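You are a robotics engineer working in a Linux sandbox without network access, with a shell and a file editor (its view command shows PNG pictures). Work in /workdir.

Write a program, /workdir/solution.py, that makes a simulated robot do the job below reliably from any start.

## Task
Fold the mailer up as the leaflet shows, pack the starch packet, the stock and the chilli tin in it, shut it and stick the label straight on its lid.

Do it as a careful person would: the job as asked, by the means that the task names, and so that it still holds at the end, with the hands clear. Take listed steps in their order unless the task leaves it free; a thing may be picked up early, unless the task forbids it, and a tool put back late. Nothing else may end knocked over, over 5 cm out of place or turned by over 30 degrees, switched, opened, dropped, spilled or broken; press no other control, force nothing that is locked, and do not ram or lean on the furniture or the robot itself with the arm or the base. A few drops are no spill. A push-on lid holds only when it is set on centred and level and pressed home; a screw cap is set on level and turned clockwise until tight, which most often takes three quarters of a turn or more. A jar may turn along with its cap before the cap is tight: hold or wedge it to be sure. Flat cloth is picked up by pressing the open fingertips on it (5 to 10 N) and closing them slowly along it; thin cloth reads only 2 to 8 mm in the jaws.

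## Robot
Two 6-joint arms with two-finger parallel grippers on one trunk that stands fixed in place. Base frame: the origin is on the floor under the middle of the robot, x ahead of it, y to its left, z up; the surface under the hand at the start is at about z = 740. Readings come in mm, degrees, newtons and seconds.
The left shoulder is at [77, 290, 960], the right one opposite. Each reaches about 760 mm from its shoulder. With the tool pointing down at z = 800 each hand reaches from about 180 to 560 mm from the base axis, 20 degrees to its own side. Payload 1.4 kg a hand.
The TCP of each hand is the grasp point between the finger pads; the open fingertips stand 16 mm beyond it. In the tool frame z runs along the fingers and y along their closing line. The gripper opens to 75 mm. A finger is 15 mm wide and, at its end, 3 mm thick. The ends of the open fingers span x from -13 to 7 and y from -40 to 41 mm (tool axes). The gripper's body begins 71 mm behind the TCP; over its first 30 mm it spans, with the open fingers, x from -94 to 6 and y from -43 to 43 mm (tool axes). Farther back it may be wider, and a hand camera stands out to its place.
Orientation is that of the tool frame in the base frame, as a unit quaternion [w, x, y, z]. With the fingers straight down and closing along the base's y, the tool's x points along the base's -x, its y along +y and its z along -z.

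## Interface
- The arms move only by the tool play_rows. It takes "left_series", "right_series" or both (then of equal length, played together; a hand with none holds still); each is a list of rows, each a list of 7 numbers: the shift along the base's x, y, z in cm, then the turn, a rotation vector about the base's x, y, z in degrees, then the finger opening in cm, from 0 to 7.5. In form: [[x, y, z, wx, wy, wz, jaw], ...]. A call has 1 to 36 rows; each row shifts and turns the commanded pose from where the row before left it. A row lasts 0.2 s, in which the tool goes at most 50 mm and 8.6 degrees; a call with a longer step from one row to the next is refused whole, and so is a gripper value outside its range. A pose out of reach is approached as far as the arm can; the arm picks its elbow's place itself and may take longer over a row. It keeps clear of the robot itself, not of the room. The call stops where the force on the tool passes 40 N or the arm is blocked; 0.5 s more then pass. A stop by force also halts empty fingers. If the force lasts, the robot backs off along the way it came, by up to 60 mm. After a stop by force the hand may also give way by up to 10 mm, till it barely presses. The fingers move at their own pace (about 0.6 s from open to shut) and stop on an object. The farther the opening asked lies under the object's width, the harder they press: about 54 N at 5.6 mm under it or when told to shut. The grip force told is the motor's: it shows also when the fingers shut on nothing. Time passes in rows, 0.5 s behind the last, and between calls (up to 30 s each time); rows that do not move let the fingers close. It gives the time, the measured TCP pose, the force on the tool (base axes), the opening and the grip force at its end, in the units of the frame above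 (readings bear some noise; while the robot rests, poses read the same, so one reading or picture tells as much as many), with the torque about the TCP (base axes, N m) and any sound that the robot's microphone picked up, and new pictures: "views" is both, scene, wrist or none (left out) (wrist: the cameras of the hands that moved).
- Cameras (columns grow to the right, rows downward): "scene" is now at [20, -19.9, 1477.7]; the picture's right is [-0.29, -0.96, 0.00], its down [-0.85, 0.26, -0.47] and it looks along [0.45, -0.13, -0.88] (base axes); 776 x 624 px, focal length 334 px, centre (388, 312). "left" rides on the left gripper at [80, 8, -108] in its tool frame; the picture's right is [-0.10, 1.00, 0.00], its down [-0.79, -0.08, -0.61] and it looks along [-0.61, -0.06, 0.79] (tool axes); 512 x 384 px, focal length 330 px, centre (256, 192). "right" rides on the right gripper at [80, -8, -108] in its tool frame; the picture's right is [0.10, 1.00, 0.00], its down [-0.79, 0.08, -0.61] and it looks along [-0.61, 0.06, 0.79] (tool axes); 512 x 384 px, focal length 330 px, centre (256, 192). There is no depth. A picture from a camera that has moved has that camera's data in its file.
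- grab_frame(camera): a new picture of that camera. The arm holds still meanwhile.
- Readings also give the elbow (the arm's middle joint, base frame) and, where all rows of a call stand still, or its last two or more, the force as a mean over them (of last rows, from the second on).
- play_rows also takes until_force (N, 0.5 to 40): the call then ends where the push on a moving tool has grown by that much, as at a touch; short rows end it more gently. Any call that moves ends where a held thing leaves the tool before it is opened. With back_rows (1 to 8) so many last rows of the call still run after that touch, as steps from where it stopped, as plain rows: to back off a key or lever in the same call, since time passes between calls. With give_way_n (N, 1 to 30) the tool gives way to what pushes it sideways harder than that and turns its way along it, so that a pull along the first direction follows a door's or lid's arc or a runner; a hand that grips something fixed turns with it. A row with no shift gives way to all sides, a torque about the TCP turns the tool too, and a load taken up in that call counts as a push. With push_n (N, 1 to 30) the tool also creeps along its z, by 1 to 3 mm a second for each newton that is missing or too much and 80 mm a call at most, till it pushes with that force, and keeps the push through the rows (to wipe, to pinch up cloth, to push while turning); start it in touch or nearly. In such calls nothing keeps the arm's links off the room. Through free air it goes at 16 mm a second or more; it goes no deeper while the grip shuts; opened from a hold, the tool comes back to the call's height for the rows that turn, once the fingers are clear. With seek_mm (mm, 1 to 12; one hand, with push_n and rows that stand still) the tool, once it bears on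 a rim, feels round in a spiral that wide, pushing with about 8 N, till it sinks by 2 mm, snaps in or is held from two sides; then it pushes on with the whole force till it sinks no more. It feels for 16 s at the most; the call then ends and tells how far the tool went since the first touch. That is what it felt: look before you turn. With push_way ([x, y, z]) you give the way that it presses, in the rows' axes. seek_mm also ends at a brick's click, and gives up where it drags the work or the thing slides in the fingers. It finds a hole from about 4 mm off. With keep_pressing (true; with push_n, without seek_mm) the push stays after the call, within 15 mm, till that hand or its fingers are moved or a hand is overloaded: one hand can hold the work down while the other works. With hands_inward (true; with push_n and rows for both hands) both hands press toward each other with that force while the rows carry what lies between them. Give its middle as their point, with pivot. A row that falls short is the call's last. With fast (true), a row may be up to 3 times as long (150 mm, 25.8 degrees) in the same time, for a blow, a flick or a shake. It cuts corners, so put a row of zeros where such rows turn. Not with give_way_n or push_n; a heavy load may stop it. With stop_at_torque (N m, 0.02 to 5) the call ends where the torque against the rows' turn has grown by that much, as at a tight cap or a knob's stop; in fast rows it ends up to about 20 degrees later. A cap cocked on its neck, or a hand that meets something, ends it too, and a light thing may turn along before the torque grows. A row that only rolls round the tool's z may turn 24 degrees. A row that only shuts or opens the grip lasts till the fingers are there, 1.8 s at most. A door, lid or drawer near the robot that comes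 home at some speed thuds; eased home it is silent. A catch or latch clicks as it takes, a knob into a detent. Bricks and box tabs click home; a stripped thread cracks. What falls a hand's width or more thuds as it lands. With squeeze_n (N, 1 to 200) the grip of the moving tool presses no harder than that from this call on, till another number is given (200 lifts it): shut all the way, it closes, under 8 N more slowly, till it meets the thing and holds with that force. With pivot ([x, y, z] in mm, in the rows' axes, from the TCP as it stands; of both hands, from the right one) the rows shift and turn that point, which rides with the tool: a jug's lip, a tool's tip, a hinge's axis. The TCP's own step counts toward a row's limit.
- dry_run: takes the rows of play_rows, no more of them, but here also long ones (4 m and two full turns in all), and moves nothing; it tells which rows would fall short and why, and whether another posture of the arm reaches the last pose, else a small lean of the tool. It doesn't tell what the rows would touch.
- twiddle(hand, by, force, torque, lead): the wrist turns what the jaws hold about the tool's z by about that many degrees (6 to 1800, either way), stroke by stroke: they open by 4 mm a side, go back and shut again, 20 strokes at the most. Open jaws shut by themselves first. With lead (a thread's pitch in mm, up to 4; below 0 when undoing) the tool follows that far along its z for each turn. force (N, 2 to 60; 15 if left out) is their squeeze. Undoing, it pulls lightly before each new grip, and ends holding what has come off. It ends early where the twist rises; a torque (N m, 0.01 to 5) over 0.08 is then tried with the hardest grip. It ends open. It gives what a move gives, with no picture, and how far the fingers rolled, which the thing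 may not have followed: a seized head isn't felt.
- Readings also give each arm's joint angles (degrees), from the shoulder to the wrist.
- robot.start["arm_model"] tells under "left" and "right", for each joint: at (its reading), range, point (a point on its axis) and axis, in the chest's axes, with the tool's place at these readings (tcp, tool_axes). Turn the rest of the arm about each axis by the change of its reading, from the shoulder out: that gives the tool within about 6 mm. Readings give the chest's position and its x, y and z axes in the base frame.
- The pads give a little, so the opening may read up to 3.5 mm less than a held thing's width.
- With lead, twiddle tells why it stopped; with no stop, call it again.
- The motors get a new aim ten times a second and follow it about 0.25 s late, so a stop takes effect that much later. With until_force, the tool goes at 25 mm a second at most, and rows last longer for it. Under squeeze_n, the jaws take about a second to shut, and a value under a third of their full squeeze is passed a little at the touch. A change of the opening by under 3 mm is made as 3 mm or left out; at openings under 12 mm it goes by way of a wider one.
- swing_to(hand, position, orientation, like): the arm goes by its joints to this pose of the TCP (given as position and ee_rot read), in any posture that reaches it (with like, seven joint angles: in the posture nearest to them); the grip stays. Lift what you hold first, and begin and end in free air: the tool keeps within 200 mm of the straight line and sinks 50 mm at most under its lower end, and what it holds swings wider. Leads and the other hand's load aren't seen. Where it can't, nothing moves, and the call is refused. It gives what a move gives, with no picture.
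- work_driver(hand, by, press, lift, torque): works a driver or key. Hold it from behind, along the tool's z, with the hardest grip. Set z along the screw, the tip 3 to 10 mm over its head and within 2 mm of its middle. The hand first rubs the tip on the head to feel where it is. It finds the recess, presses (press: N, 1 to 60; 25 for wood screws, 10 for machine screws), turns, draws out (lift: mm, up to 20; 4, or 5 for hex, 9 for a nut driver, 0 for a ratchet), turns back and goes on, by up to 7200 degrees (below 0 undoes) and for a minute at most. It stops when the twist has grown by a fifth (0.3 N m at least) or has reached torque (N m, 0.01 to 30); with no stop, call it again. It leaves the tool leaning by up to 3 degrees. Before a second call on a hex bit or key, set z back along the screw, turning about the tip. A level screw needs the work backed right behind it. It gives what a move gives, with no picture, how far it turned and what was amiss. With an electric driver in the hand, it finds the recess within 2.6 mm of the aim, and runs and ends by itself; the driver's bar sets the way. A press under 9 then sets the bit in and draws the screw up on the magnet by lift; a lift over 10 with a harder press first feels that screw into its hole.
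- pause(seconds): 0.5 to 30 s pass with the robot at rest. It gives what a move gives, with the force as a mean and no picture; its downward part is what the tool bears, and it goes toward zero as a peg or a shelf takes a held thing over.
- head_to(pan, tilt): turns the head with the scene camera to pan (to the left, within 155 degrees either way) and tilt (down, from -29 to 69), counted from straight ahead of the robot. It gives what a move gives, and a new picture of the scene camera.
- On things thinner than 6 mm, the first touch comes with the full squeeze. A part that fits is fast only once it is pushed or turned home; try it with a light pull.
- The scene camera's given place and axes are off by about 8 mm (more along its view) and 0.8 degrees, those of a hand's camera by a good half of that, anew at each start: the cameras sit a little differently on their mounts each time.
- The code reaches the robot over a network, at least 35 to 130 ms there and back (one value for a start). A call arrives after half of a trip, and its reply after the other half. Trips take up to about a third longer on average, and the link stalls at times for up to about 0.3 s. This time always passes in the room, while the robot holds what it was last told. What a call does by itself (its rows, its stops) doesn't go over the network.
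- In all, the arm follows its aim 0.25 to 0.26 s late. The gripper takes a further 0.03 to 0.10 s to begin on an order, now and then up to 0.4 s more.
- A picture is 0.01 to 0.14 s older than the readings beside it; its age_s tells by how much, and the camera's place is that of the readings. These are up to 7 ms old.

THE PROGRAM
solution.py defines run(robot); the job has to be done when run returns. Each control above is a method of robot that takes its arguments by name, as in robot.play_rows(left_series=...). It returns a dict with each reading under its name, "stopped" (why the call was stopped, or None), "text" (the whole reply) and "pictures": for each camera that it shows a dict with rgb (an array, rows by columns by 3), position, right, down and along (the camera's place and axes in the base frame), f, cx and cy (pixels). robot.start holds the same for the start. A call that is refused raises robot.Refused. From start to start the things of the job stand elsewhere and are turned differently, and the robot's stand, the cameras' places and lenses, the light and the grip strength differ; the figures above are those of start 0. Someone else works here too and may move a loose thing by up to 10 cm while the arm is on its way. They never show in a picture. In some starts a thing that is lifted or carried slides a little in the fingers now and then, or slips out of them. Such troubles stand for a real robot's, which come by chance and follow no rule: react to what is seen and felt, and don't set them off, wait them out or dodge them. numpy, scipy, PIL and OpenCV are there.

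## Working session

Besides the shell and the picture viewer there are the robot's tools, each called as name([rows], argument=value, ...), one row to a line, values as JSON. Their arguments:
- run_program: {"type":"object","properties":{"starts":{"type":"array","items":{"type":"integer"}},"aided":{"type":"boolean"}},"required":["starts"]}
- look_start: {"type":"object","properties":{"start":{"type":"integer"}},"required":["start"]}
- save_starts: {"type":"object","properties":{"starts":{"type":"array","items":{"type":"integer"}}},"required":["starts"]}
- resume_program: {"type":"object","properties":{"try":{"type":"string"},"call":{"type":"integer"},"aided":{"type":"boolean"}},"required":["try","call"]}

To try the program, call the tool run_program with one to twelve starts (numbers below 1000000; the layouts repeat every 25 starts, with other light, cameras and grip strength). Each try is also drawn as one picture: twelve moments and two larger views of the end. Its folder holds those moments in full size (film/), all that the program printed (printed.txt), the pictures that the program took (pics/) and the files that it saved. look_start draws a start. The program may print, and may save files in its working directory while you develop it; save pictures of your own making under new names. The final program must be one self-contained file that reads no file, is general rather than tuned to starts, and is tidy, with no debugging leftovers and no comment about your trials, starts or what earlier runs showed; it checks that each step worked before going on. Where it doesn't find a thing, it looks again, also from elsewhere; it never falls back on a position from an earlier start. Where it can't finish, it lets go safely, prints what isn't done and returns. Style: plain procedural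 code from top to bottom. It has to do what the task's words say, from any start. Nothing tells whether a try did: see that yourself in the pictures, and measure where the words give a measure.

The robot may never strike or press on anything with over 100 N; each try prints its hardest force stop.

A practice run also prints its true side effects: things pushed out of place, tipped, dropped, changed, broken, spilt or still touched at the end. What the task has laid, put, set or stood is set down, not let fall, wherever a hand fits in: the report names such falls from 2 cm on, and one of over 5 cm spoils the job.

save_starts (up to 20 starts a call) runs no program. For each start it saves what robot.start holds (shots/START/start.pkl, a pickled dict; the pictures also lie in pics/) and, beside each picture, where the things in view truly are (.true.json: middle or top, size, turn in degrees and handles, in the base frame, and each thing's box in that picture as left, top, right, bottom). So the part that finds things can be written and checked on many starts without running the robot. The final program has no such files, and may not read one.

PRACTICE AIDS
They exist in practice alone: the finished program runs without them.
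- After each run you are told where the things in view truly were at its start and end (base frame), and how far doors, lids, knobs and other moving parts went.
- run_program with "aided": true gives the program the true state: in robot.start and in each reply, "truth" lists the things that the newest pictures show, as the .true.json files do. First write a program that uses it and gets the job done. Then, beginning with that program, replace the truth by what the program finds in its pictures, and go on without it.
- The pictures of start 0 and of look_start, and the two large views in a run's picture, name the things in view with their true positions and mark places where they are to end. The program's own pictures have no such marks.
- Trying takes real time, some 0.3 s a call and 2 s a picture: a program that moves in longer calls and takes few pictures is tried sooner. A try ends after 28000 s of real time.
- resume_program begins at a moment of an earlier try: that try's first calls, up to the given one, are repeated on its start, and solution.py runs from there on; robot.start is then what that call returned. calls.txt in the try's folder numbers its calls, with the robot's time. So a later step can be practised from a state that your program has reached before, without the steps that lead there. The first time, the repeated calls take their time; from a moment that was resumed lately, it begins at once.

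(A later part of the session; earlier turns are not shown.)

run_program(starts=[439,437,433,449,400,403,405,406,407,409,411,413], aided=true)

```text
start 439: the program ran to its end; ended at 898 s after 313 calls; force stops 0; side effects: none; picture: runs/104_start439/film.png
truly, at the start (base frame, mm): mailer middle [416.0, 91.0, 741.0], turned -74.0 degrees; starch packet middle [448.0, 485.0, 754.0], turned -95.0 degrees; mailer inside top [420.0, 93.0, 743.0], turned -74.0 degrees; stock middle [537.0, 473.0, 754.0], turned -95.0 degrees; chilli tin middle [358.0, 498.0, 754.0], turned -98.0 degrees; label middle [460.0, -298.0, 815.0], turned -54.0 degrees; label feeder middle [489.0, -278.0, 777.0], turned -54.0 degrees; mailer right inner wall middle [481.0, -128.0, 741.0], turned to 0.0 degrees (shut 90.0, open 0.0); mailer right wall top middle [470.0, -91.0, 741.0], turned to 0.0 degrees (shut 90.0, open 0.0); mailer right front ear middle [363.0, -68.0, 741.0], turned to -0.0 degrees (shut 90.0, open 0.0); mailer left inner wall middle [351.0, 311.0, 741.0], turned to 0.0 degrees (shut 90.0, open 0.0); mailer left wall top middle [363.0, 274.0, 741.0], turned to 0.0 degrees (shut 90.0, open 0.0); mailer right outer wall middle [459.0, -52.0, 741.0], turned to 0.0 degrees (shut 90.0, open 0.0); mailer left outer wall middle [374.0, 235.0, 741.0], turned to 0.0 degrees (shut 90.0, open 0.0); mailer left front ear middle [285.0, 196.0, 741.0], turned to -0.0 degrees (shut 90.0, open 0.0); white goods tray middle [445.0, 486.0, 747.0], turned -98.0 degrees
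truly, at the end (base frame, mm): mailer middle [369.0, -28.0, 741.0], turned -53.0 degrees; label middle [373.0, -41.0, 814.0], turned -52.0 degrees; mailer left wall top middle [303.0, 60.0, 815.0], turned to 88.0 degrees (shut 90.0, open 0.0); mailer right wall top middle [436.0, -116.0, 815.0], turned to 89.5 degrees (shut 90.0, open 0.0); label feeder middle [489.0, -278.0, 777.0], turned -54.0 degrees; mailer right front ear middle [408.0, -136.0, 777.0], turned to 89.6 degrees (shut 90.0, open 0.0); mailer left outer wall middle [301.0, 63.0, 778.0], turned to 89.6 degrees (shut 90.0, open 0.0); mailer left lid wing middle [313.0, 49.0, 786.0], turned to 103.1 degrees (shut 90.0, open 0.0); mailer right outer wall middle [438.0, -119.0, 778.0], turned to 89.6 degrees (shut 90.0, open 0.0); mailer right lid wing middle [429.0, -105.0, 785.0], turned to 98.6 degrees (shut 90.0, open 0.0); mailer right inner wall middle [433.0, -113.0, 779.0], turned to 89.9 degrees (shut 90.0, open 0.0); mailer lid middle [370.0, -28.0, 812.0], turned to 91.2 degrees (shut 90.0, open 0.0); mailer front wall middle [320.0, -65.0, 778.0], turned to 89.4 degrees (shut 90.0, open 0.0); mailer tuck flap middle [322.0, -63.0, 777.0], turned to 88.4 degrees (shut 90.0, open 0.0); mailer back wall middle [418.0, 9.0, 778.0], turned to 91.0 degrees (shut 90.0, open 0.0); white goods tray middle [445.0, 486.0, 747.0], turned -98.0 degrees
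truly, parts that move: mailer right inner wall turns from 90 (shut) to 0 (open) degrees: 0 at the start, -1.9 to 106.6 on the way, 89.9 at the end; mailer right wall top turns from 90 (shut) to 0 (open) degrees: 0 at the start, -2.4 to 99.8 on the way, 89.5 at the end; mailer right front ear turns from 90 (shut) to 0 (open) degrees: -0 at the start, -78.9 to 164.1 on the way, 89.6 at the end; mailer left inner wall turns from 90 (shut) to 0 (open) degrees: 0 at the start, -3.9 to 109.4 on the way, 91.4 at the end; mailer left wall top turns from 90 (shut) to 0 (open) degrees: 0 at the start, -4.6 to 94.7 on the way, 88 at the end; mailer right outer wall turns from 90 (shut) to 0 (open) degrees: 0 at the start, -0.1 to 90.3 on the way, 89.6 at the end; mailer left outer wall turns from 90 (shut) to 0 (open) degrees: 0 at the start, -12.1 to 90.5 on the way, 89.6 at the end; mailer left front ear turns from 90 (shut) to 0 (open) degrees: -0 at the start, -78.9 to 164.3 on the way, 89.6 at the end
DONE

start 437: the program ran to its end; ended at 973 s after 339 calls; force stops 0; side effects: none; picture: runs/104_start437/film.png
truly, at the start (base frame, mm): mailer middle [379.0, 75.0, 741.0], turned -123.0 degrees; starch packet middle [370.0, 480.0, 754.0], turned -69.0 degrees; mailer inside top [382.0, 73.0, 743.0], turned -123.0 degrees; stock middle [455.0, 507.0, 754.0], turned -69.0 degrees; chilli tin middle [284.0, 452.0, 754.0], turned -72.0 degrees; label middle [334.0, -302.0, 815.0], turned -87.0 degrees; label feeder middle [369.0, -301.0, 777.0], turned -87.0 degrees; mailer right lid wing middle [472.0, -139.0, 741.0], turned to 0.0 degrees (shut 90.0, open 0.0); mailer right back ear middle [386.0, -93.0, 741.0], turned to 0.0 degrees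 (shut 90.0, open 0.0); mailer right inner wall middle [255.0, -117.0, 741.0], turned to 0.0 degrees (shut 90.0, open 0.0); mailer right wall top middle [276.0, -84.0, 741.0], turned to 0.0 degrees (shut 90.0, open 0.0); mailer left front ear middle [372.0, 243.0, 741.0], turned to -0.0 degrees (shut 90.0, open 0.0); mailer right outer wall middle [298.0, -51.0, 741.0], turned to 0.0 degrees (shut 90.0, open 0.0); white goods tray middle [368.0, 479.0, 747.0], turned -72.0 degrees; mailer front wall middle [297.0, 128.0, 741.0], turned to 0.0 degrees (shut 90.0, open 0.0); mailer lid middle [542.0, -30.0, 741.0], turned to -0.0 degrees (shut 90.0, open 0.0)
truly, at the end (base frame, mm): mailer middle [363.0, -26.0, 741.0], turned -53.0 degrees; label middle [357.0, -35.0, 814.0], turned -56.0 degrees; mailer left wall top middle [297.0, 63.0, 815.0], turned to 88.9 degrees (shut 90.0, open 0.0); label feeder middle [369.0, -301.0, 777.0], turned -87.0 degrees; mailer right wall top middle [429.0, -114.0, 815.0], turned to 89.6 degrees (shut 90.0, open 0.0); mailer left outer wall middle [295.0, 65.0, 778.0], turned to 89.6 degrees (shut 90.0, open 0.0); mailer right front ear middle [401.0, -134.0, 777.0], turned to 89.6 degrees (shut 90.0, open 0.0); mailer left lid wing middle [306.0, 52.0, 786.0], turned to 103.0 degrees (shut 90.0, open 0.0); mailer right outer wall middle [431.0, -117.0, 778.0], turned to 89.6 degrees (shut 90.0, open 0.0); mailer right lid wing middle [422.0, -103.0, 785.0], turned to 98.4 degrees (shut 90.0, open 0.0); mailer right inner wall middle [426.0, -111.0, 779.0], turned to 89.8 degrees (shut 90.0, open 0.0); mailer lid middle [363.0, -25.0, 812.0], turned to 91.2 degrees (shut 90.0, open 0.0); mailer front wall middle [313.0, -63.0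, 778.0], turned to 89.3 degrees (shut 90.0, open 0.0); mailer tuck flap middle [315.0, -61.0, 777.0], turned to 88.5 degrees (shut 90.0, open 0.0); mailer back wall middle [411.0, 11.0, 778.0], turned to 91.0 degrees (shut 90.0, open 0.0); white goods tray middle [368.0, 479.0, 747.0], turned -72.0 degrees
truly, parts that move: mailer right lid wing turns from 90 (shut) to 0 (open) degrees: 0 at the start, 0 to 172 on the way, 98.4 at the end; mailer right back ear turns from 90 (shut) to 0 (open) degrees: 0 at the start, 0 to 172 on the way, 89.5 at the end; mailer right inner wall turns from 90 (shut) to 0 (open) degrees: 0 at the start, -1.6 to 106.4 on the way, 89.8 at the end; mailer right wall top turns from 90 (shut) to 0 (open) degrees: 0 at the start, -2.1 to 99.8 on the way, 89.6 at the end; mailer left front ear turns from 90 (shut) to 0 (open) degrees: -0 at the start, -77.4 to 164.2 on the way, 89.6 at the end; mailer right outer wall turns from 90 (shut) to 0 (open) degrees: 0 at the start, -0.1 to 90.3 on the way, 89.6 at the end; mailer front wall turns from 90 (shut) to 0 (open) degrees: 0 at the start, -0.1 to 161.3 on the way, 89.3 at the end; mailer lid turns from 90 (shut) to 0 (open) degrees: -0 at the start, -10.3 to 91.5 on the way, 91.2 at the end
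DONE

start 433: the program ran to its end; ended at 908 s after 321 calls; force stops 0; side effects: none; picture: runs/104_start433/film.png
truly, at the start (base frame, mm): mailer middle [310.0, 1.0, 741.0], turned -111.0 degrees; starch packet middle [358.0, 434.0, 754.0], turned -91.0 degrees; mailer inside top [314.0, 0.0, 743.0], turned -111.0 degrees; stock middle [446.0, 428.0, 754.0], turned -91.0 degrees; chilli tin middle [267.0, 441.0, 754.0], turned -94.0 degrees; label middle [303.0, -432.0, 815.0], turned -66.0 degrees; mailer front wall middle [219.0, 36.0, 741.0], turned to 0.0 degrees (shut 90.0, open 0.0); mailer right outer wall middle [256.0, -139.0, 741.0], turned to 0.0 degrees (shut 90.0, open 0.0); mailer right front ear middle [171.0, -93.0, 741.0], turned to -0.0 degrees (shut 90.0, open 0.0); mailer back wall middle [402.0, -34.0, 741.0], turned to -0.0 degrees (shut 90.0, open 0.0); mailer right wall top middle [242.0, -176.0, 741.0], turned to 0.0 degrees (shut 90.0, open 0.0); mailer right back ear middle [351.0, -162.0, 741.0], turned to 0.0 degrees (shut 90.0, open 0.0); mailer left inner wall middle [392.0, 215.0, 741.0], turned to 0.0 degrees (shut 90.0, open 0.0); mailer left front ear middle [269.0, 164.0, 741.0], turned to -0.0 degrees (shut 90.0, open 0.0); mailer left wall top middle [378.0, 178.0, 741.0], turned to 0.0 degrees (shut 90.0, open 0.0); mailer left outer wall middle [364.0, 141.0, 741.0], turned to 0.0 degrees (shut 90.0, open 0.0)
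truly, at the end (base frame, mm): mailer middle [366.0, -26.0, 741.0], turned -53.0 degrees; label middle [371.0, -39.0, 814.0], turned -52.0 degrees; mailer left wall top middle [299.0, 62.0, 815.0], turned to 86.4 degrees (shut 90.0, open 0.0); mailer right wall top middle [432.0, -114.0, 815.0], turned to 89.9 degrees (shut 90.0, open 0.0); mailer right front ear middle [405.0, -135.0, 777.0], turned to 89.6 degrees (shut 90.0, open 0.0); mailer left outer wall middle [297.0, 64.0, 778.0], turned to 89.6 degrees (shut 90.0, open 0.0); mailer left inner wall middle [301.0, 59.0, 779.0], turned to 93.1 degrees (shut 90.0, open 0.0); mailer left lid wing middle [309.0, 51.0, 786.0], turned to 103.0 degrees (shut 90.0, open 0.0); mailer right outer wall middle [435.0, -117.0, 778.0], turned to 89.6 degrees (shut 90.0, open 0.0); mailer right lid wing middle [428.0, -106.0, 785.0], turned to 91.2 degrees (shut 90.0, open 0.0); mailer right inner wall middle [430.0, -111.0, 779.0], turned to 89.6 degrees (shut 90.0, open 0.0); label feeder middle [336.0, -418.0, 777.0], turned -66.0 degrees; mailer lid middle [366.0, -26.0, 812.0], turned to 91.2 degrees (shut 90.0, open 0.0); mailer front wall middle [317.0, -64.0, 778.0], turned to 89.3 degrees (shut 90.0, open 0.0); mailer tuck flap middle [319.0, -62.0, 777.0], turned to 88.4 degrees (shut 90.0, open 0.0); mailer back wall middle [414.0, 11.0, 778.0], turned to 91.0 degrees (shut 90.0, open 0.0)
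truly, parts that move: mailer front wall turns from 90 (shut) to 0 (open) degrees: 0 at the start, 0 to 161.4 on the way, 89.3 at the end; mailer right outer wall turns from 90 (shut) to 0 (open) degrees: 0 at the start, 0 to 90.4 on the way, 89.6 at the end; mailer right front ear turns from 90 (shut) to 0 (open) degrees: -0 at the start, -77.8 to 165 on the way, 89.6 at the end; mailer back wall turns from 90 (shut) to 0 (open) degrees: -0 at the start, -0.1 to 92.2 on the way, 91 at the end; mailer right wall top turns from 90 (shut) to 0 (open) degrees: 0 at the start, -2.1 to 99.6 on the way, 89.9 at the end; mailer right back ear turns from 90 (shut) to 0 (open) degrees: 0 at the start, -0.1 to 172 on the way, 89.5 at the end; mailer left inner wall turns from 90 (shut) to 0 (open) degrees: 0 at the start, -3.6 to 121.9 on the way, 93.1 at the end; mailer left front ear turns from 90 (shut) to 0 (open) degrees: -0 at the start, -77.8 to 164.7 on the way, 89.6 at the end
DONE

start 449: the program ran to its end; ended at 941 s after 333 calls; force stops 0; side effects: none; picture: runs/104_start449/film.png
truly, at the start (base frame, mm): mailer middle [374.0, -1.0, 741.0], turned -65.0 degrees; starch packet middle [444.0, 391.0, 754.0], turned -91.0 degrees; mailer inside top [378.0, 1.0, 743.0], turned -65.0 degrees; stock middle [532.0, 385.0, 754.0], turned -91.0 degrees; chilli tin middle [353.0, 397.0, 754.0], turned -94.0 degrees; label middle [352.0, -352.0, 815.0], turned -60.0 degrees; mailer front wall middle [286.0, -42.0, 741.0], turned to 0.0 degrees (shut 90.0, open 0.0); mailer left inner wall middle [277.0, 206.0, 741.0], turned to 0.0 degrees (shut 90.0, open 0.0); mailer left wall top middle [294.0, 171.0, 741.0], turned to 0.0 degrees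 (shut 90.0, open 0.0); mailer left outer wall middle [311.0, 135.0, 741.0], turned to 0.0 degrees (shut 90.0, open 0.0); mailer left front ear middle [229.0, 83.0, 741.0], turned to -0.0 degrees (shut 90.0, open 0.0); mailer left back ear middle [404.0, 165.0, 741.0], turned to 0.0 degrees (shut 90.0, open 0.0); mailer right front ear middle [345.0, -167.0, 741.0], turned to -0.0 degrees (shut 90.0, open 0.0); mailer left lid wing middle [496.0, 198.0, 741.0], turned to 0.0 degrees (shut 90.0, open 0.0); white goods tray middle [441.0, 391.0, 747.0], turned -94.0 degrees; mailer right outer wall middle [438.0, -137.0, 741.0], turned to 0.0 degrees (shut 90.0, open 0.0)
truly, at the end (base frame, mm): mailer middle [362.0, -32.0, 741.0], turned -58.0 degrees; label middle [367.0, -44.0, 814.0], turned -56.0 degrees; mailer left wall top middle [304.0, 62.0, 815.0], turned to 87.1 degrees (shut 90.0, open 0.0); mailer right wall top middle [421.0, -125.0, 815.0], turned to 89.2 degrees (shut 90.0, open 0.0); label feeder middle [383.0, -334.0, 777.0], turned -60.0 degrees; mailer right front ear middle [392.0, -143.0, 777.0], turned to 89.6 degrees (shut 90.0, open 0.0); mailer left outer wall middle [302.0, 65.0, 778.0], turned to 89.6 degrees (shut 90.0, open 0.0); mailer left inner wall middle [306.0, 59.0, 779.0], turned to 92.3 degrees (shut 90.0, open 0.0); mailer left lid wing middle [313.0, 50.0, 785.0], turned to 103.0 degrees (shut 90.0, open 0.0); mailer right outer wall middle [423.0, -128.0, 778.0], turned to 89.6 degrees (shut 90.0, open 0.0); mailer right lid wing middle [416.0, -116.0, 785.0], turned to 94.1 degrees (shut 90.0, open 0.0); mailer right inner wall middle [419.0, -122.0, 779.0], turned to 90.2 degrees (shut 90.0, open 0.0); mailer lid middle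 [363.0, -32.0, 812.0], turned to 91.2 degrees (shut 90.0, open 0.0); mailer front wall middle [310.0, -64.0, 778.0], turned to 89.3 degrees (shut 90.0, open 0.0); mailer tuck flap middle [312.0, -63.0, 777.0], turned to 88.5 degrees (shut 90.0, open 0.0); mailer back wall middle [414.0, 1.0, 778.0], turned to 91.0 degrees (shut 90.0, open 0.0)
truly, parts that move: mailer front wall turns from 90 (shut) to 0 (open) degrees: 0 at the start, 0 to 161.5 on the way, 89.3 at the end; mailer left inner wall turns from 90 (shut) to 0 (open) degrees: 0 at the start, -3.7 to 112.3 on the way, 92.3 at the end; mailer left wall top turns from 90 (shut) to 0 (open) degrees: 0 at the start, -4.4 to 91.3 on the way, 87.1 at the end; mailer left outer wall turns from 90 (shut) to 0 (open) degrees: 0 at the start, -11.7 to 90.4 on the way, 89.6 at the end; mailer left front ear turns from 90 (shut) to 0 (open) degrees: -0 at the start, -78.1 to 165.1 on the way, 89.6 at the end; mailer left back ear turns from 90 (shut) to 0 (open) degrees: 0 at the start, 0 to 172 on the way, 89.5 at the end; mailer right front ear turns from 90 (shut) to 0 (open) degrees: -0 at the start, -78.1 to 162.5 on the way, 89.6 at the end; mailer left lid wing turns from 90 (shut) to 0 (open) degrees: 0 at the start, -3.2 to 172 on the way, 103 at the end
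DONE

start 400: the program ran to its end; ended at 902 s after 314 calls; force stops 0; side effects: none; picture: runs/104_start400/film.png
truly, at the start (base frame, mm): mailer middle [338.0, -129.0, 741.0], turned -72.0 degrees; starch packet middle [336.0, 230.0, 754.0], turned -79.0 degrees; mailer inside top [342.0, -128.0, 743.0], turned -72.0 degrees; stock middle [425.0, 241.0, 754.0], turned -79.0 degrees; chilli tin middle [246.0, 218.0, 754.0], turned -82.0 degrees; label middle [290.0, -497.0, 815.0], turned -88.0 degrees; mailer left inner wall middle [268.0, 89.0, 741.0], turned to 0.0 degrees (shut 90.0, open 0.0); mailer front wall middle [245.0, -159.0, 741.0], turned to 0.0 degrees (shut 90.0, open 0.0); mailer left wall top middle [280.0, 51.0, 741.0], turned to 0.0 degrees (shut 90.0, open 0.0); white goods tray middle [333.0, 229.0, 747.0], turned -82.0 degrees; mailer left outer wall middle [292.0, 13.0, 741.0], turned to 0.0 degrees (shut 90.0, open 0.0); mailer left back ear middle [388.0, 31.0, 741.0], turned to 0.0 degrees (shut 90.0, open 0.0); mailer back wall middle [431.0, -99.0, 741.0], turned to -0.0 degrees (shut 90.0, open 0.0); mailer right front ear middle [288.0, -290.0, 741.0], turned to -0.0 degrees (shut 90.0, open 0.0); mailer right outer wall middle [384.0, -272.0, 741.0], turned to 0.0 degrees (shut 90.0, open 0.0); mailer left front ear middle [204.0, -28.0, 741.0], turned to -0.0 degrees (shut 90.0, open 0.0)
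truly, at the end (base frame, mm): mailer middle [366.0, -28.0, 741.0], turned -51.0 degrees; label middle [369.0, -37.0, 814.0], turned -51.0 degrees; mailer left wall top middle [297.0, 57.0, 815.0], turned to 87.8 degrees (shut 90.0, open 0.0); mailer right wall top middle [435.0, -114.0, 815.0], turned to 90.2 degrees (shut 90.0, open 0.0); mailer left outer wall middle [294.0, 60.0, 778.0], turned to 89.6 degrees (shut 90.0, open 0.0); mailer right front ear middle [409.0, -135.0, 777.0], turned to 89.6 degrees (shut 90.0, open 0.0); mailer left lid wing middle [307.0, 47.0, 786.0], turned to 103.0 degrees (shut 90.0, open 0.0); mailer right outer wall middle [437.0, -116.0, 778.0], turned to 89.6 degrees (shut 90.0, open 0.0); mailer right lid wing middle [429.0, -104.0, 785.0], turned to 98.2 degrees (shut 90.0, open 0.0); mailer right inner wall middle [433.0, -111.0, 779.0], turned to 89.2 degrees (shut 90.0, open 0.0); white goods tray middle [333.0, 230.0, 747.0], turned -83.0 degrees; mailer front wall middle [318.0, -67.0, 778.0], turned to 89.3 degrees (shut 90.0, open 0.0); mailer lid middle [366.0, -28.0, 812.0], turned to 91.2 degrees (shut 90.0, open 0.0); mailer tuck flap middle [320.0, -65.0, 777.0], turned to 88.5 degrees (shut 90.0, open 0.0); mailer back wall middle [413.0, 10.0, 778.0], turned to 91.0 degrees (shut 90.0, open 0.0); label feeder middle [325.0, -496.0, 777.0], turned -88.0 degrees
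truly, parts that move: mailer left inner wall turns from 90 (shut) to 0 (open) degrees: 0 at the start, -3.9 to 111.5 on the way, 91.6 at the end; mailer front wall turns from 90 (shut) to 0 (open) degrees: 0 at the start, 0 to 161.3 on the way, 89.3 at the end; mailer left wall top turns from 90 (shut) to 0 (open) degrees: 0 at the start, -4.6 to 89.8 on the way, 87.8 at the end; mailer left outer wall turns from 90 (shut) to 0 (open) degrees: 0 at the start, -12 to 90.4 on the way, 89.6 at the end; mailer left back ear turns from 90 (shut) to 0 (open) degrees: 0 at the start, 0 to 172 on the way, 89.5 at the end; mailer back wall turns from 90 (shut) to 0 (open) degrees: -0 at the start, -0.1 to 92.2 on the way, 91 at the end; mailer right front ear turns from 90 (shut) to 0 (open) degrees: -0 at the start, -77.6 to 165.1 on the way, 89.6 at the end; mailer right outer wall turns from 90 (shut) to 0 (open) degrees: 0 at the start, 0 to 90.3 on the way, 89.6 at the end
DONE

start 403: the program ran to its end; ended at 947 s after 329 calls; force stops 0; side effects: none; picture: runs/104_start403/film.png
truly, at the start (base frame, mm): mailer middle [410.0, 31.0, 741.0], turned -71.0 degrees; starch packet middle [449.0, 480.0, 754.0], turned -92.0 degrees; mailer inside top [414.0, 32.0, 743.0], turned -71.0 degrees; stock middle [538.0, 472.0, 754.0], turned -92.0 degrees; chilli tin middle [359.0, 489.0, 754.0], turned -95.0 degrees; label middle [405.0, -308.0, 815.0], turned -86.0 degrees; label feeder middle [440.0, -305.0, 777.0], turned -86.0 degrees; mailer right inner wall middle [485.0, -185.0, 741.0], turned to 0.0 degrees (shut 90.0, open 0.0); mailer right wall top middle [472.0, -148.0, 741.0], turned to 0.0 degrees (shut 90.0, open 0.0);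 mailer right front ear middle [364.0, -131.0, 741.0], turned to -0.0 degrees (shut 90.0, open 0.0); mailer right outer wall middle [459.0, -111.0, 741.0], turned to 0.0 degrees (shut 90.0, open 0.0); mailer right back ear middle [546.0, -67.0, 741.0], turned to 0.0 degrees (shut 90.0, open 0.0); mailer front wall middle [317.0, -1.0, 741.0], turned to 0.0 degrees (shut 90.0, open 0.0); white goods tray middle [446.0, 480.0, 747.0], turned -95.0 degrees; mailer right lid wing middle [636.0, -27.0, 741.0], turned to 0.0 degrees (shut 90.0, open 0.0); mailer back wall middle [502.0, 63.0, 741.0], turned to -0.0 degrees (shut 90.0, open 0.0)
truly, at the end (base frame, mm): mailer middle [365.0, -29.0, 741.0], turned -56.0 degrees; label middle [370.0, -37.0, 814.0], turned -55.0 degrees; mailer left wall top middle [304.0, 63.0, 815.0], turned to 88.2 degrees (shut 90.0, open 0.0); mailer right wall top middle [427.0, -120.0, 815.0], turned to 90.1 degrees (shut 90.0, open 0.0); label feeder middle [440.0, -305.0, 777.0], turned -86.0 degrees; mailer right front ear middle [399.0, -139.0, 777.0], turned to 89.5 degrees (shut 90.0, open 0.0); mailer left outer wall middle [302.0, 65.0, 778.0], turned to 89.6 degrees (shut 90.0, open 0.0); mailer left lid wing middle [313.0, 51.0, 786.0], turned to 103.1 degrees (shut 90.0, open 0.0); mailer right outer wall middle [429.0, -123.0, 778.0], turned to 89.6 degrees (shut 90.0, open 0.0); mailer right lid wing middle [421.0, -109.0, 785.0], turned to 98.5 degrees (shut 90.0, open 0.0); mailer right inner wall middle [425.0, -117.0, 779.0], turned to 89.4 degrees (shut 90.0, open 0.0); mailer lid middle [366.0, -29.0, 812.0], turned to 91.3 degrees (shut 90.0, open 0.0); mailer front wall middle [314.0, -63.0, 778.0], turned to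 89.4 degrees (shut 90.0, open 0.0); mailer tuck flap middle [316.0, -62.0, 777.0], turned to 88.4 degrees (shut 90.0, open 0.0); mailer back wall middle [416.0, 5.0, 778.0], turned to 91.0 degrees (shut 90.0, open 0.0); white goods tray middle [446.0, 480.0, 747.0], turned -95.0 degrees
truly, parts that move: mailer right inner wall turns from 90 (shut) to 0 (open) degrees: 0 at the start, -1.8 to 107.1 on the way, 89.4 at the end; mailer right wall top turns from 90 (shut) to 0 (open) degrees: 0 at the start, -2.3 to 99.6 on the way, 90.1 at the end; mailer right front ear turns from 90 (shut) to 0 (open) degrees: -0 at the start, -78.7 to 163.8 on the way, 89.5 at the end; mailer right outer wall turns from 90 (shut) to 0 (open) degrees: 0 at the start, 0 to 90.4 on the way, 89.6 at the end; mailer right back ear turns from 90 (shut) to 0 (open) degrees: 0 at the start, -0.2 to 172 on the way, 89.5 at the end; mailer front wall turns from 90 (shut) to 0 (open) degrees: 0 at the start, 0 to 161.7 on the way, 89.4 at the end; mailer right lid wing turns from 90 (shut) to 0 (open) degrees: 0 at the start, 0 to 172 on the way, 98.5 at the end; mailer back wall turns from 90 (shut) to 0 (open) degrees: -0 at the start, -0.2 to 92.2 on the way, 91 at the end
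DONE

start 405: the program ran to its end; ended at 1002 s after 366 calls; force stops 0; side effects: none; picture: runs/104_start405/film.png
truly, at the start (base frame, mm): mailer middle [452.0, -178.0, 741.0], turned -30.0 degrees; starch packet middle [394.0, 234.0, 754.0], turned -69.0 degrees; mailer inside top [454.0, -175.0, 743.0], turned -30.0 degrees; stock middle [478.0, 262.0, 754.0], turned -69.0 degrees; chilli tin middle [307.0, 206.0, 754.0], turned -72.0 degrees; label middle [375.0, -459.0, 815.0], turned -108.0 degrees; mailer left front ear middle [284.0, -192.0, 741.0], turned to -0.0 degrees (shut 90.0, open 0.0); mailer left outer wall middle [322.0, -102.0, 741.0], turned to 0.0 degrees (shut 90.0, open 0.0); mailer left wall top middle [288.0, -82.0, 741.0], turned to 0.0 degrees (shut 90.0, open 0.0); mailer left inner wall middle [254.0, -62.0, 741.0], turned to 0.0 degrees (shut 90.0, open 0.0); mailer front wall middle [402.0, -263.0, 741.0], turned to 0.0 degrees (shut 90.0, open 0.0); mailer left back ear middle [382.0, -25.0, 741.0], turned to 0.0 degrees (shut 90.0, open 0.0); white goods tray middle [391.0, 233.0, 747.0], turned -72.0 degrees; mailer back wall middle [501.0, -94.0, 741.0], turned to -0.0 degrees (shut 90.0, open 0.0); mailer left lid wing middle [439.0, 55.0, 741.0], turned to 0.0 degrees (shut 90.0, open 0.0); mailer right front ear middle [521.0, -331.0, 741.0], turned to -0.0 degrees (shut 90.0, open 0.0)
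truly, at the end (base frame, mm): mailer middle [364.0, -27.0, 741.0], turned -57.0 degrees; label middle [370.0, -38.0, 814.0], turned -58.0 degrees; mailer left wall top middle [305.0, 66.0, 815.0], turned to 90.3 degrees (shut 90.0, open 0.0); mailer right wall top middle [423.0, -120.0, 815.0], turned to 90.2 degrees (shut 90.0, open 0.0); mailer right front ear middle [393.0, -139.0, 778.0], turned to 89.5 degrees (shut 90.0, open 0.0); mailer left outer wall middle [303.0, 68.0, 778.0], turned to 89.6 degrees (shut 90.0, open 0.0); mailer left lid wing middle [313.0, 54.0, 786.0], turned to 103.1 degrees (shut 90.0, open 0.0); mailer right outer wall middle [425.0, -123.0, 778.0], turned to 89.6 degrees (shut 90.0, open 0.0); mailer right lid wing middle [418.0, -110.0, 785.0], turned to 97.4 degrees (shut 90.0, open 0.0); mailer right inner wall middle [421.0, -117.0, 779.0], turned to 89.3 degrees (shut 90.0, open 0.0); mailer left front ear middle [224.0, 27.0, 775.0], turned to -65.8 degrees (shut 90.0, open 0.0); mailer lid middle [364.0, -27.0, 812.0], turned to 91.2 degrees (shut 90.0, open 0.0); mailer front wall middle [311.0, -61.0, 778.0], turned to 87.4 degrees (shut 90.0, open 0.0); white goods tray middle [387.0, 241.0, 747.0], turned -74.0 degrees; mailer tuck flap middle [314.0, -59.0, 777.0], turned to 88.4 degrees (shut 90.0, open 0.0); label feeder middle [409.0, -470.0, 777.0], turned -108.0 degrees
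truly, parts that move: mailer left front ear turns from 90 (shut) to 0 (open) degrees: -0 at the start, -77.8 to 0.3 on the way, -65.8 at the end; mailer left outer wall turns from 90 (shut) to 0 (open) degrees: 0 at the start, -11.9 to 90.3 on the way, 89.6 at the end; mailer left wall top turns from 90 (shut) to 0 (open) degrees: 0 at the start, -4.5 to 97.5 on the way, 90.3 at the end; mailer left inner wall turns from 90 (shut) to 0 (open) degrees: 0 at the start, -3.8 to 110.2 on the way, 89.1 at the end; mailer front wall turns from 90 (shut) to 0 (open) degrees: 0 at the start, 0 to 161.4 on the way, 87.4 at the end; mailer left back ear turns from 90 (shut) to 0 (open) degrees: 0 at the start, 0 to 172 on the way, 89.5 at the end; mailer back wall turns from 90 (shut) to 0 (open) degrees: -0 at the start, -0.2 to 92.2 on the way, 91 at the end; mailer left lid wing turns from 90 (shut) to 0 (open) degrees: 0 at the start, -3.2 to 172 on the way, 103.1 at the end
DONE

start 406: the program ran to its end; ended at 867 s after 309 calls; force stops 0; side effects: none; picture: runs/104_start406/film.png
truly, at the start (base frame, mm): mailer middle [399.0, 45.0, 741.0], turned -108.0 degrees; starch packet middle [478.0, 420.0, 754.0], turned -98.0 degrees; mailer inside top [403.0, 44.0, 743.0], turned -108.0 degrees; stock middle [566.0, 402.0, 754.0], turned -98.0 degrees; chilli tin middle [389.0, 438.0, 754.0], turned -101.0 degrees; label middle [415.0, -334.0, 815.0], turned -83.0 degrees; label feeder middle [450.0, -329.0, 777.0], turned -83.0 degrees; mailer right inner wall middle [328.0, -173.0, 741.0], turned to 0.0 degrees (shut 90.0, open 0.0); mailer right wall top middle [340.0, -135.0, 741.0], turned to 0.0 degrees (shut 90.0, open 0.0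); mailer right outer wall middle [353.0, -97.0, 741.0], turned to 0.0 degrees (shut 90.0, open 0.0); white goods tray middle [475.0, 421.0, 747.0], turned -101.0 degrees; mailer right back ear middle [449.0, -115.0, 741.0], turned to 0.0 degrees (shut 90.0, open 0.0); mailer right front ear middle [265.0, -56.0, 741.0], turned to -0.0 degrees (shut 90.0, open 0.0); mailer right lid wing middle [544.0, -138.0, 741.0], turned to 0.0 degrees (shut 90.0, open 0.0); mailer left front ear middle [350.0, 206.0, 741.0], turned to -0.0 degrees (shut 90.0, open 0.0)
truly, at the end (base frame, mm): mailer middle [362.0, -32.0, 741.0], turned -57.0 degrees; label middle [367.0, -43.0, 814.0], turned -56.0 degrees; mailer left wall top middle [302.0, 60.0, 815.0], turned to 88.6 degrees (shut 90.0, open 0.0); mailer right wall top middle [422.0, -125.0, 815.0], turned to 90.3 degrees (shut 90.0, open 0.0); label feeder middle [450.0, -329.0, 777.0], turned -83.0 degrees; mailer left outer wall middle [300.0, 63.0, 778.0], turned to 89.6 degrees (shut 90.0, open 0.0); mailer right front ear middle [393.0, -143.0, 777.0], turned to 89.6 degrees (shut 90.0, open 0.0); mailer left lid wing middle [311.0, 49.0, 786.0], turned to 103.1 degrees (shut 90.0, open 0.0); mailer right outer wall middle [424.0, -128.0, 778.0], turned to 89.6 degrees (shut 90.0, open 0.0); mailer right lid wing middle [416.0, -114.0, 785.0], turned to 98.3 degrees (shut 90.0, open 0.0); mailer right inner wall middle [420.0, -122.0, 778.0], turned to 89.1 degrees (shut 90.0, open 0.0); mailer lid middle [362.0, -32.0, 812.0], turned to 91.2 degrees (shut 90.0, open 0.0); mailer front wall middle [310.0, -66.0, 778.0], turned to 89.3 degrees (shut 90.0, open 0.0); mailer tuck flap middle [313.0, -64.0, 777.0],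 turned to 88.4 degrees (shut 90.0, open 0.0); mailer back wall middle [413.0, 1.0, 778.0], turned to 91.0 degrees (shut 90.0, open 0.0); white goods tray middle [474.0, 421.0, 747.0], turned -101.0 degrees
truly, parts that move: mailer right inner wall turns from 90 (shut) to 0 (open) degrees: 0 at the start, -1.6 to 107.1 on the way, 89.1 at the end; mailer right wall top turns from 90 (shut) to 0 (open) degrees: 0 at the start, -2 to 99.1 on the way, 90.3 at the end; mailer right outer wall turns from 90 (shut) to 0 (open) degrees: 0 at the start, 0 to 90.3 on the way, 89.6 at the end; mailer right back ear turns from 90 (shut) to 0 (open) degrees: 0 at the start, 0 to 172 on the way, 89.5 at the end; mailer right front ear turns from 90 (shut) to 0 (open) degrees: -0 at the start, -78.2 to 164.2 on the way, 89.6 at the end; mailer right lid wing turns from 90 (shut) to 0 (open) degrees: 0 at the start, -0.2 to 172 on the way, 98.3 at the end; mailer left front ear turns from 90 (shut) to 0 (open) degrees: -0 at the start, -78.2 to 163.9 on the way, 89.6 at the end; mailer left inner wall turns from 90 (shut) to 0 (open) degrees: 0 at the start, -3.6 to 111.9 on the way, 90.8 at the end
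DONE

start 407: the program ran to its end; ended at 966 s after 340 calls; force stops 0; side effects: none; picture: runs/104_start407/film.png
truly, at the start (base frame, mm): mailer middle [407.0, 20.0, 741.0], turned -102.0 degrees; starch packet middle [406.0, 382.0, 754.0], turned -80.0 degrees; mailer inside top [410.0, 19.0, 743.0], turned -102.0 degrees; stock middle [495.0, 393.0, 754.0], turned -80.0 degrees; chilli tin middle [316.0, 370.0, 754.0], turned -83.0 degrees; label middle [415.0, -372.0, 815.0], turned -76.0 degrees; label feeder middle [450.0, -363.0, 777.0], turned -76.0 degrees; mailer right inner wall middle [358.0, -204.0, 741.0], turned to 0.0 degrees (shut 90.0, open 0.0); mailer right wall top middle [366.0, -166.0, 741.0], turned to 0.0 degrees (shut 90.0, open 0.0); mailer right outer wall middle [375.0, -127.0, 741.0], turned to 0.0 degrees (shut 90.0, open 0.0); mailer right back ear middle [472.0, -135.0, 741.0], turned to 0.0 degrees (shut 90.0, open 0.0); mailer right lid wing middle [569.0, -148.0, 741.0], turned to 0.0 degrees (shut 90.0, open 0.0); mailer right front ear middle [283.0, -94.0, 741.0], turned to -0.0 degrees (shut 90.0, open 0.0); mailer left front ear middle [341.0, 175.0, 741.0], turned to -0.0 degrees (shut 90.0, open 0.0); white goods tray middle [403.0, 381.0, 747.0], turned -83.0 degrees; mailer left inner wall middle [455.0, 244.0, 741.0], turned to 0.0 degrees (shut 90.0, open 0.0)
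truly, at the end (base frame, mm): mailer middle [365.0, -27.0, 741.0], turned -58.0 degrees; label middle [366.0, -38.0, 814.0], turned -58.0 degrees; mailer left wall top middle [308.0, 67.0, 815.0], turned to 88.7 degrees (shut 90.0, open 0.0); mailer right wall top middle [423.0, -121.0, 814.0], turned to 90.4 degrees (shut 90.0, open 0.0); mailer left outer wall middle [306.0, 70.0, 778.0], turned to 89.6 degrees (shut 90.0, open 0.0); mailer right front ear middle [394.0, -139.0, 777.0], turned to 89.6 degrees (shut 90.0, open 0.0); mailer left lid wing middle [316.0, 55.0, 786.0], turned to 103.1 degrees (shut 90.0, open 0.0); mailer right outer wall middle [425.0, -124.0, 778.0], turned to 89.6 degrees (shut 90.0, open 0.0); mailer right lid wing middle [418.0, -110.0, 785.0], turned to 98.4 degrees (shut 90.0, open 0.0); mailer right inner wall middle [421.0, -118.0, 778.0], turned to 89.0 degrees (shut 90.0, open 0.0); label feeder middle [450.0, -363.0, 777.0], turned -76.0 degrees; mailer lid middle [366.0, -27.0, 812.0], turned to 91.2 degrees (shut 90.0, open 0.0); mailer front wall middle [313.0, -59.0, 778.0], turned to 89.4 degrees (shut 90.0, open 0.0); mailer tuck flap middle [315.0, -58.0, 777.0], turned to 88.4 degrees (shut 90.0, open 0.0); mailer back wall middle [417.0, 5.0, 778.0], turned to 91.0 degrees (shut 90.0, open 0.0); white goods tray middle [403.0, 381.0, 747.0], turned -83.0 degrees
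truly, parts that move: mailer right inner wall turns from 90 (shut) to 0 (open) degrees: 0 at the start, -1.7 to 111.2 on the way, 89 at the end; mailer right wall top turns from 90 (shut) to 0 (open) degrees: 0 at the start, -2.2 to 98.6 on the way, 90.4 at the end; mailer right outer wall turns from 90 (shut) to 0 (open) degrees: 0 at the start, -0.1 to 90.3 on the way, 89.6 at the end; mailer right back ear turns from 90 (shut) to 0 (open) degrees: 0 at the start, 0 to 172 on the way, 89.5 at the end; mailer right lid wing turns from 90 (shut) to 0 (open) degrees: 0 at the start, -1.4 to 172 on the way, 98.4 at the end; mailer right front ear turns from 90 (shut) to 0 (open) degrees: -0 at the start, -76 to 164.4 on the way, 89.6 at the end; mailer left front ear turns from 90 (shut) to 0 (open) degrees: -0 at the start, -76 to 163 on the way, 89.6 at the end; mailer left inner wall turns from 90 (shut) to 0 (open) degrees: 0 at the start, -3.4 to 111.6 on the way, 90.6 at the end
DONE

start 409: the program ran to its end; ended at 1035 s after 359 calls; force stops 0; side effects: none; picture: runs/104_start409/film.png
truly, at the start (base frame, mm): mailer middle [354.0, 17.0, 741.0], turned -91.0 degrees; starch packet middle [410.0, 423.0, 754.0], turned -108.0 degrees; mailer inside top [358.0, 17.0, 743.0], turned -91.0 degrees; stock middle [493.0, 391.0, 754.0], turned -108.0 degrees; chilli tin middle [325.0, 456.0, 754.0], turned -111.0 degrees; label middle [417.0, -340.0, 815.0], turned -78.0 degrees; mailer front wall middle [256.0, 18.0, 741.0], turned to 0.0 degrees (shut 90.0, open 0.0); mailer left inner wall middle [358.0, 246.0, 741.0], turned to 0.0 degrees (shut 90.0, open 0.0); mailer left wall top middle [357.0, 206.0, 741.0], turned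 to 0.0 degrees (shut 90.0, open 0.0); mailer right front ear middle [255.0, -119.0, 741.0], turned to -0.0 degrees (shut 90.0, open 0.0); mailer left front ear middle [260.0, 156.0, 741.0], turned to -0.0 degrees (shut 90.0, open 0.0); mailer left outer wall middle [357.0, 167.0, 741.0], turned to 0.0 degrees (shut 90.0, open 0.0); mailer right outer wall middle [351.0, -133.0, 741.0], turned to 0.0 degrees (shut 90.0, open 0.0); mailer right wall top middle [350.0, -173.0, 741.0], turned to 0.0 degrees (shut 90.0, open 0.0); mailer back wall middle [452.0, 15.0, 741.0], turned to -0.0 degrees (shut 90.0, open 0.0); white goods tray middle [408.0, 425.0, 747.0], turned -111.0 degrees
truly, at the end (base frame, mm): mailer middle [370.0, -25.0, 741.0], turned -50.0 degrees; label middle [381.0, -31.0, 814.0], turned -50.0 degrees; mailer left wall top middle [300.0, 60.0, 815.0], turned to 88.1 degrees (shut 90.0, open 0.0); mailer right wall top middle [441.0, -110.0, 814.0], turned to 90.9 degrees (shut 90.0, open 0.0); mailer left outer wall middle [297.0, 62.0, 778.0], turned to 89.6 degrees (shut 90.0, open 0.0); label feeder middle [452.0, -333.0, 777.0], turned -78.0 degrees; mailer right front ear middle [414.0, -131.0, 777.0], turned to 89.6 degrees (shut 90.0, open 0.0); mailer left lid wing middle [310.0, 49.0, 786.0], turned to 103.1 degrees (shut 90.0, open 0.0); mailer right outer wall middle [443.0, -112.0, 778.0], turned to 89.6 degrees (shut 90.0, open 0.0); mailer right lid wing middle [434.0, -99.0, 785.0], turned to 98.5 degrees (shut 90.0, open 0.0); mailer right inner wall middle [438.0, -107.0, 778.0], turned to 88.6 degrees (shut 90.0, open 0.0); mailer lid middle [370.0, -25.0, 812.0], turned to 91.2 degrees (shut 90.0, open 0.0); mailer front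 wall middle [323.0, -65.0, 778.0], turned to 89.3 degrees (shut 90.0, open 0.0); mailer tuck flap middle [325.0, -63.0, 777.0], turned to 88.5 degrees (shut 90.0, open 0.0); mailer back wall middle [417.0, 14.0, 778.0], turned to 91.0 degrees (shut 90.0, open 0.0); white goods tray middle [407.0, 425.0, 747.0], turned -111.0 degrees
truly, parts that move: mailer front wall turns from 90 (shut) to 0 (open) degrees: 0 at the start, 0 to 161.7 on the way, 89.3 at the end; mailer left inner wall turns from 90 (shut) to 0 (open) degrees: 0 at the start, -3.8 to 112 on the way, 91.3 at the end; mailer left wall top turns from 90 (shut) to 0 (open) degrees: 0 at the start, -4.5 to 90.5 on the way, 88.1 at the end; mailer right front ear turns from 90 (shut) to 0 (open) degrees: -0 at the start, -78.7 to 165 on the way, 89.6 at the end; mailer left front ear turns from 90 (shut) to 0 (open) degrees: -0 at the start, -78.7 to 164.7 on the way, 89.6 at the end; mailer left outer wall turns from 90 (shut) to 0 (open) degrees: 0 at the start, -11.8 to 90.4 on the way, 89.6 at the end; mailer right outer wall turns from 90 (shut) to 0 (open) degrees: 0 at the start, 0 to 90.3 on the way, 89.6 at the end; mailer right wall top turns from 90 (shut) to 0 (open) degrees: 0 at the start, -2 to 99.7 on the way, 90.9 at the end
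DONE

start 411: the program ran to its end; ended at 946 s after 330 calls; force stops 0; side effects: none; picture: runs/104_start411/film.png
truly, at the start (base frame, mm): mailer middle [298.0, -101.0, 741.0], turned -92.0 degrees; starch packet middle [366.0, 317.0, 754.0], turned -89.0 degrees; mailer inside top [302.0, -102.0, 743.0], turned -92.0 degrees; stock middle [455.0, 314.0, 754.0], turned -89.0 degrees; chilli tin middle [275.0, 320.0, 754.0], turned -92.0 degrees; label middle [364.0, -520.0, 815.0], turned -89.0 degrees; mailer front wall middle [200.0, -98.0, 741.0], turned to 0.0 degrees (shut 90.0, open 0.0); mailer back wall middle [396.0, -105.0, 741.0], turned to -0.0 degrees (shut 90.0, open 0.0); mailer left front ear middle [206.0, 39.0, 741.0], turned to -0.0 degrees (shut 90.0, open 0.0); mailer left outer wall middle [303.0, 49.0, 741.0], turned to 0.0 degrees (shut 90.0, open 0.0); mailer right front ear middle [197.0, -236.0, 741.0], turned to -0.0 degrees (shut 90.0, open 0.0); mailer right outer wall middle [293.0, -251.0, 741.0], turned to 0.0 degrees (shut 90.0, open 0.0); mailer left wall top middle [304.0, 88.0, 741.0], turned to 0.0 degrees (shut 90.0, open 0.0); white goods tray middle [363.0, 317.0, 747.0], turned -92.0 degrees; mailer left back ear middle [399.0, 33.0, 741.0], turned to 0.0 degrees (shut 90.0, open 0.0); mailer right back ear middle [390.0, -242.0, 741.0], turned to 0.0 degrees (shut 90.0, open 0.0)
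truly, at the end (base frame, mm): mailer middle [367.0, -22.0, 741.0], turned -52.0 degrees; label middle [371.0, -32.0, 814.0], turned -52.0 degrees; mailer left wall top middle [300.0, 65.0, 815.0], turned to 88.8 degrees (shut 90.0, open 0.0); mailer right wall top middle [434.0, -110.0, 815.0], turned to 89.6 degrees (shut 90.0, open 0.0); mailer right front ear middle [407.0, -131.0, 777.0], turned to 89.6 degrees (shut 90.0, open 0.0); mailer left outer wall middle [298.0, 67.0, 778.0], turned to 89.6 degrees (shut 90.0, open 0.0); mailer left lid wing middle [309.0, 54.0, 786.0], turned to 103.0 degrees (shut 90.0, open 0.0); mailer right outer wall middle [436.0, -112.0, 778.0], turned to 89.6 degrees (shut 90.0, open 0.0); mailer right lid wing middle [428.0, -99.0, 785.0], turned to 98.4 degrees (shut 90.0, open 0.0); mailer right inner wall middle [432.0, -107.0, 779.0], turned to 89.8 degrees (shut 90.0, open 0.0); mailer lid middle [367.0, -22.0, 812.0], turned to 91.2 degrees (shut 90.0, open 0.0); mailer front wall middle [318.0, -60.0, 778.0], turned to 89.3 degrees (shut 90.0, open 0.0); mailer tuck flap middle [320.0, -58.0, 777.0], turned to 88.5 degrees (shut 90.0, open 0.0); mailer back wall middle [415.0, 15.0, 778.0], turned to 91.0 degrees (shut 90.0, open 0.0); white goods tray middle [363.0, 320.0, 747.0], turned -93.0 degrees; label feeder middle [400.0, -520.0, 777.0], turned -88.0 degrees
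truly, parts that move: mailer front wall turns from 90 (shut) to 0 (open) degrees: 0 at the start, 0 to 161.1 on the way, 89.3 at the end; mailer back wall turns from 90 (shut) to 0 (open) degrees: -0 at the start, -0.1 to 92.2 on the way, 91 at the end; mailer left front ear turns from 90 (shut) to 0 (open) degrees: -0 at the start, -76.4 to 163.7 on the way, 89.6 at the end; mailer left outer wall turns from 90 (shut) to 0 (open) degrees: 0 at the start, -10.9 to 90.4 on the way, 89.6 at the end; mailer right front ear turns from 90 (shut) to 0 (open) degrees: -0 at the start, -76.4 to 165.4 on the way, 89.6 at the end; mailer right outer wall turns from 90 (shut) to 0 (open) degrees: 0 at the start, -0.1 to 90.3 on the way, 89.6 at the end; mailer left wall top turns from 90 (shut) to 0 (open) degrees: 0 at the start, -4 to 91.9 on the way, 88.8 at the end; mailer left back ear turns from 90 (shut) to 0 (open) degrees: 0 at the start, 0 to 172 on the way, 89.5 at the end
DONE

start 413: the program ran to its end; ended at 909 s after 317 calls; force stops 0; side effects: none; picture: runs/104_start413/film.png
truly, at the start (base frame, mm): mailer middle [450.0, 161.0, 741.0], turned -61.0 degrees; starch packet middle [507.0, 504.0, 754.0], turned -91.0 degrees; mailer inside top [454.0, 163.0, 743.0], turned -61.0 degrees; stock middle [596.0, 498.0, 754.0], turned -91.0 degrees; chilli tin middle [416.0, 511.0, 754.0], turned -94.0 degrees; label middle [488.0, -295.0, 815.0], turned -103.0 degrees; label feeder middle [523.0, -303.0, 777.0], turned -103.0 degrees; mailer right front ear middle [432.0, -6.0, 741.0], turned to -0.0 degrees (shut 90.0, open 0.0); mailer right inner wall middle [561.0, -39.0, 741.0], turned to 0.0 degrees (shut 90.0, open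 0.0); mailer left inner wall middle [339.0, 362.0, 741.0], turned to 0.0 degrees (shut 90.0, open 0.0); mailer right wall top middle [542.0, -5.0, 741.0], turned to 0.0 degrees (shut 90.0, open 0.0); mailer right outer wall middle [523.0, 30.0, 741.0], turned to 0.0 degrees (shut 90.0, open 0.0); mailer left wall top middle [358.0, 327.0, 741.0], turned to 0.0 degrees (shut 90.0, open 0.0); mailer left outer wall middle [378.0, 292.0, 741.0], turned to 0.0 degrees (shut 90.0, open 0.0); mailer left front ear middle [299.0, 235.0, 741.0], turned to -0.0 degrees (shut 90.0, open 0.0); white goods tray middle [504.0, 505.0, 747.0], turned -94.0 degrees
truly, at the end (base frame, mm): mailer middle [362.0, -30.0, 741.0], turned -55.0 degrees; label middle [372.0, -38.0, 814.0], turned -55.0 degrees; mailer left wall top middle [300.0, 61.0, 815.0], turned to 88.4 degrees (shut 90.0, open 0.0); mailer right wall top middle [425.0, -120.0, 814.0], turned to 90.6 degrees (shut 90.0, open 0.0); mailer right front ear middle [397.0, -140.0, 777.0], turned to 89.6 degrees (shut 90.0, open 0.0); mailer left outer wall middle [298.0, 64.0, 778.0], turned to 89.6 degrees (shut 90.0, open 0.0); mailer left lid wing middle [309.0, 50.0, 786.0], turned to 103.1 degrees (shut 90.0, open 0.0); mailer right outer wall middle [427.0, -123.0, 778.0], turned to 89.6 degrees (shut 90.0, open 0.0); mailer right lid wing middle [419.0, -110.0, 785.0], turned to 98.4 degrees (shut 90.0, open 0.0); mailer right inner wall middle [423.0, -117.0, 778.0], turned to 88.9 degrees (shut 90.0, open 0.0); label feeder middle [523.0, -303.0, 777.0], turned -103.0 degrees; mailer lid middle [362.0, -30.0, 812.0], turned to 91.2 degrees (shut 90.0, open 0.0); mailer front wall middle [311.0, -65.0, 778.0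], turned to 89.3 degrees (shut 90.0, open 0.0); mailer tuck flap middle [314.0, -63.0, 777.0], turned to 88.5 degrees (shut 90.0, open 0.0); mailer back wall middle [412.0, 5.0, 778.0], turned to 91.0 degrees (shut 90.0, open 0.0)
truly, parts that move: mailer right front ear turns from 90 (shut) to 0 (open) degrees: -0 at the start, -78.9 to 163.5 on the way, 89.6 at the end; mailer right inner wall turns from 90 (shut) to 0 (open) degrees: 0 at the start, -1.8 to 106.5 on the way, 88.9 at the end; mailer left inner wall turns from 90 (shut) to 0 (open) degrees: 0 at the start, -3.9 to 112 on the way, 90.9 at the end; mailer right wall top turns from 90 (shut) to 0 (open) degrees: 0 at the start, -2.3 to 99.8 on the way, 90.6 at the end; mailer right outer wall turns from 90 (shut) to 0 (open) degrees: 0 at the start, 0 to 90.3 on the way, 89.6 at the end; mailer left wall top turns from 90 (shut) to 0 (open) degrees: 0 at the start, -4.5 to 91.8 on the way, 88.4 at the end; mailer left outer wall turns from 90 (shut) to 0 (open) degrees: 0 at the start, -11.6 to 90.5 on the way, 89.6 at the end; mailer left front ear turns from 90 (shut) to 0 (open) degrees: -0 at the start, -78.9 to 164.8 on the way, 89.6 at the end
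DONE
```

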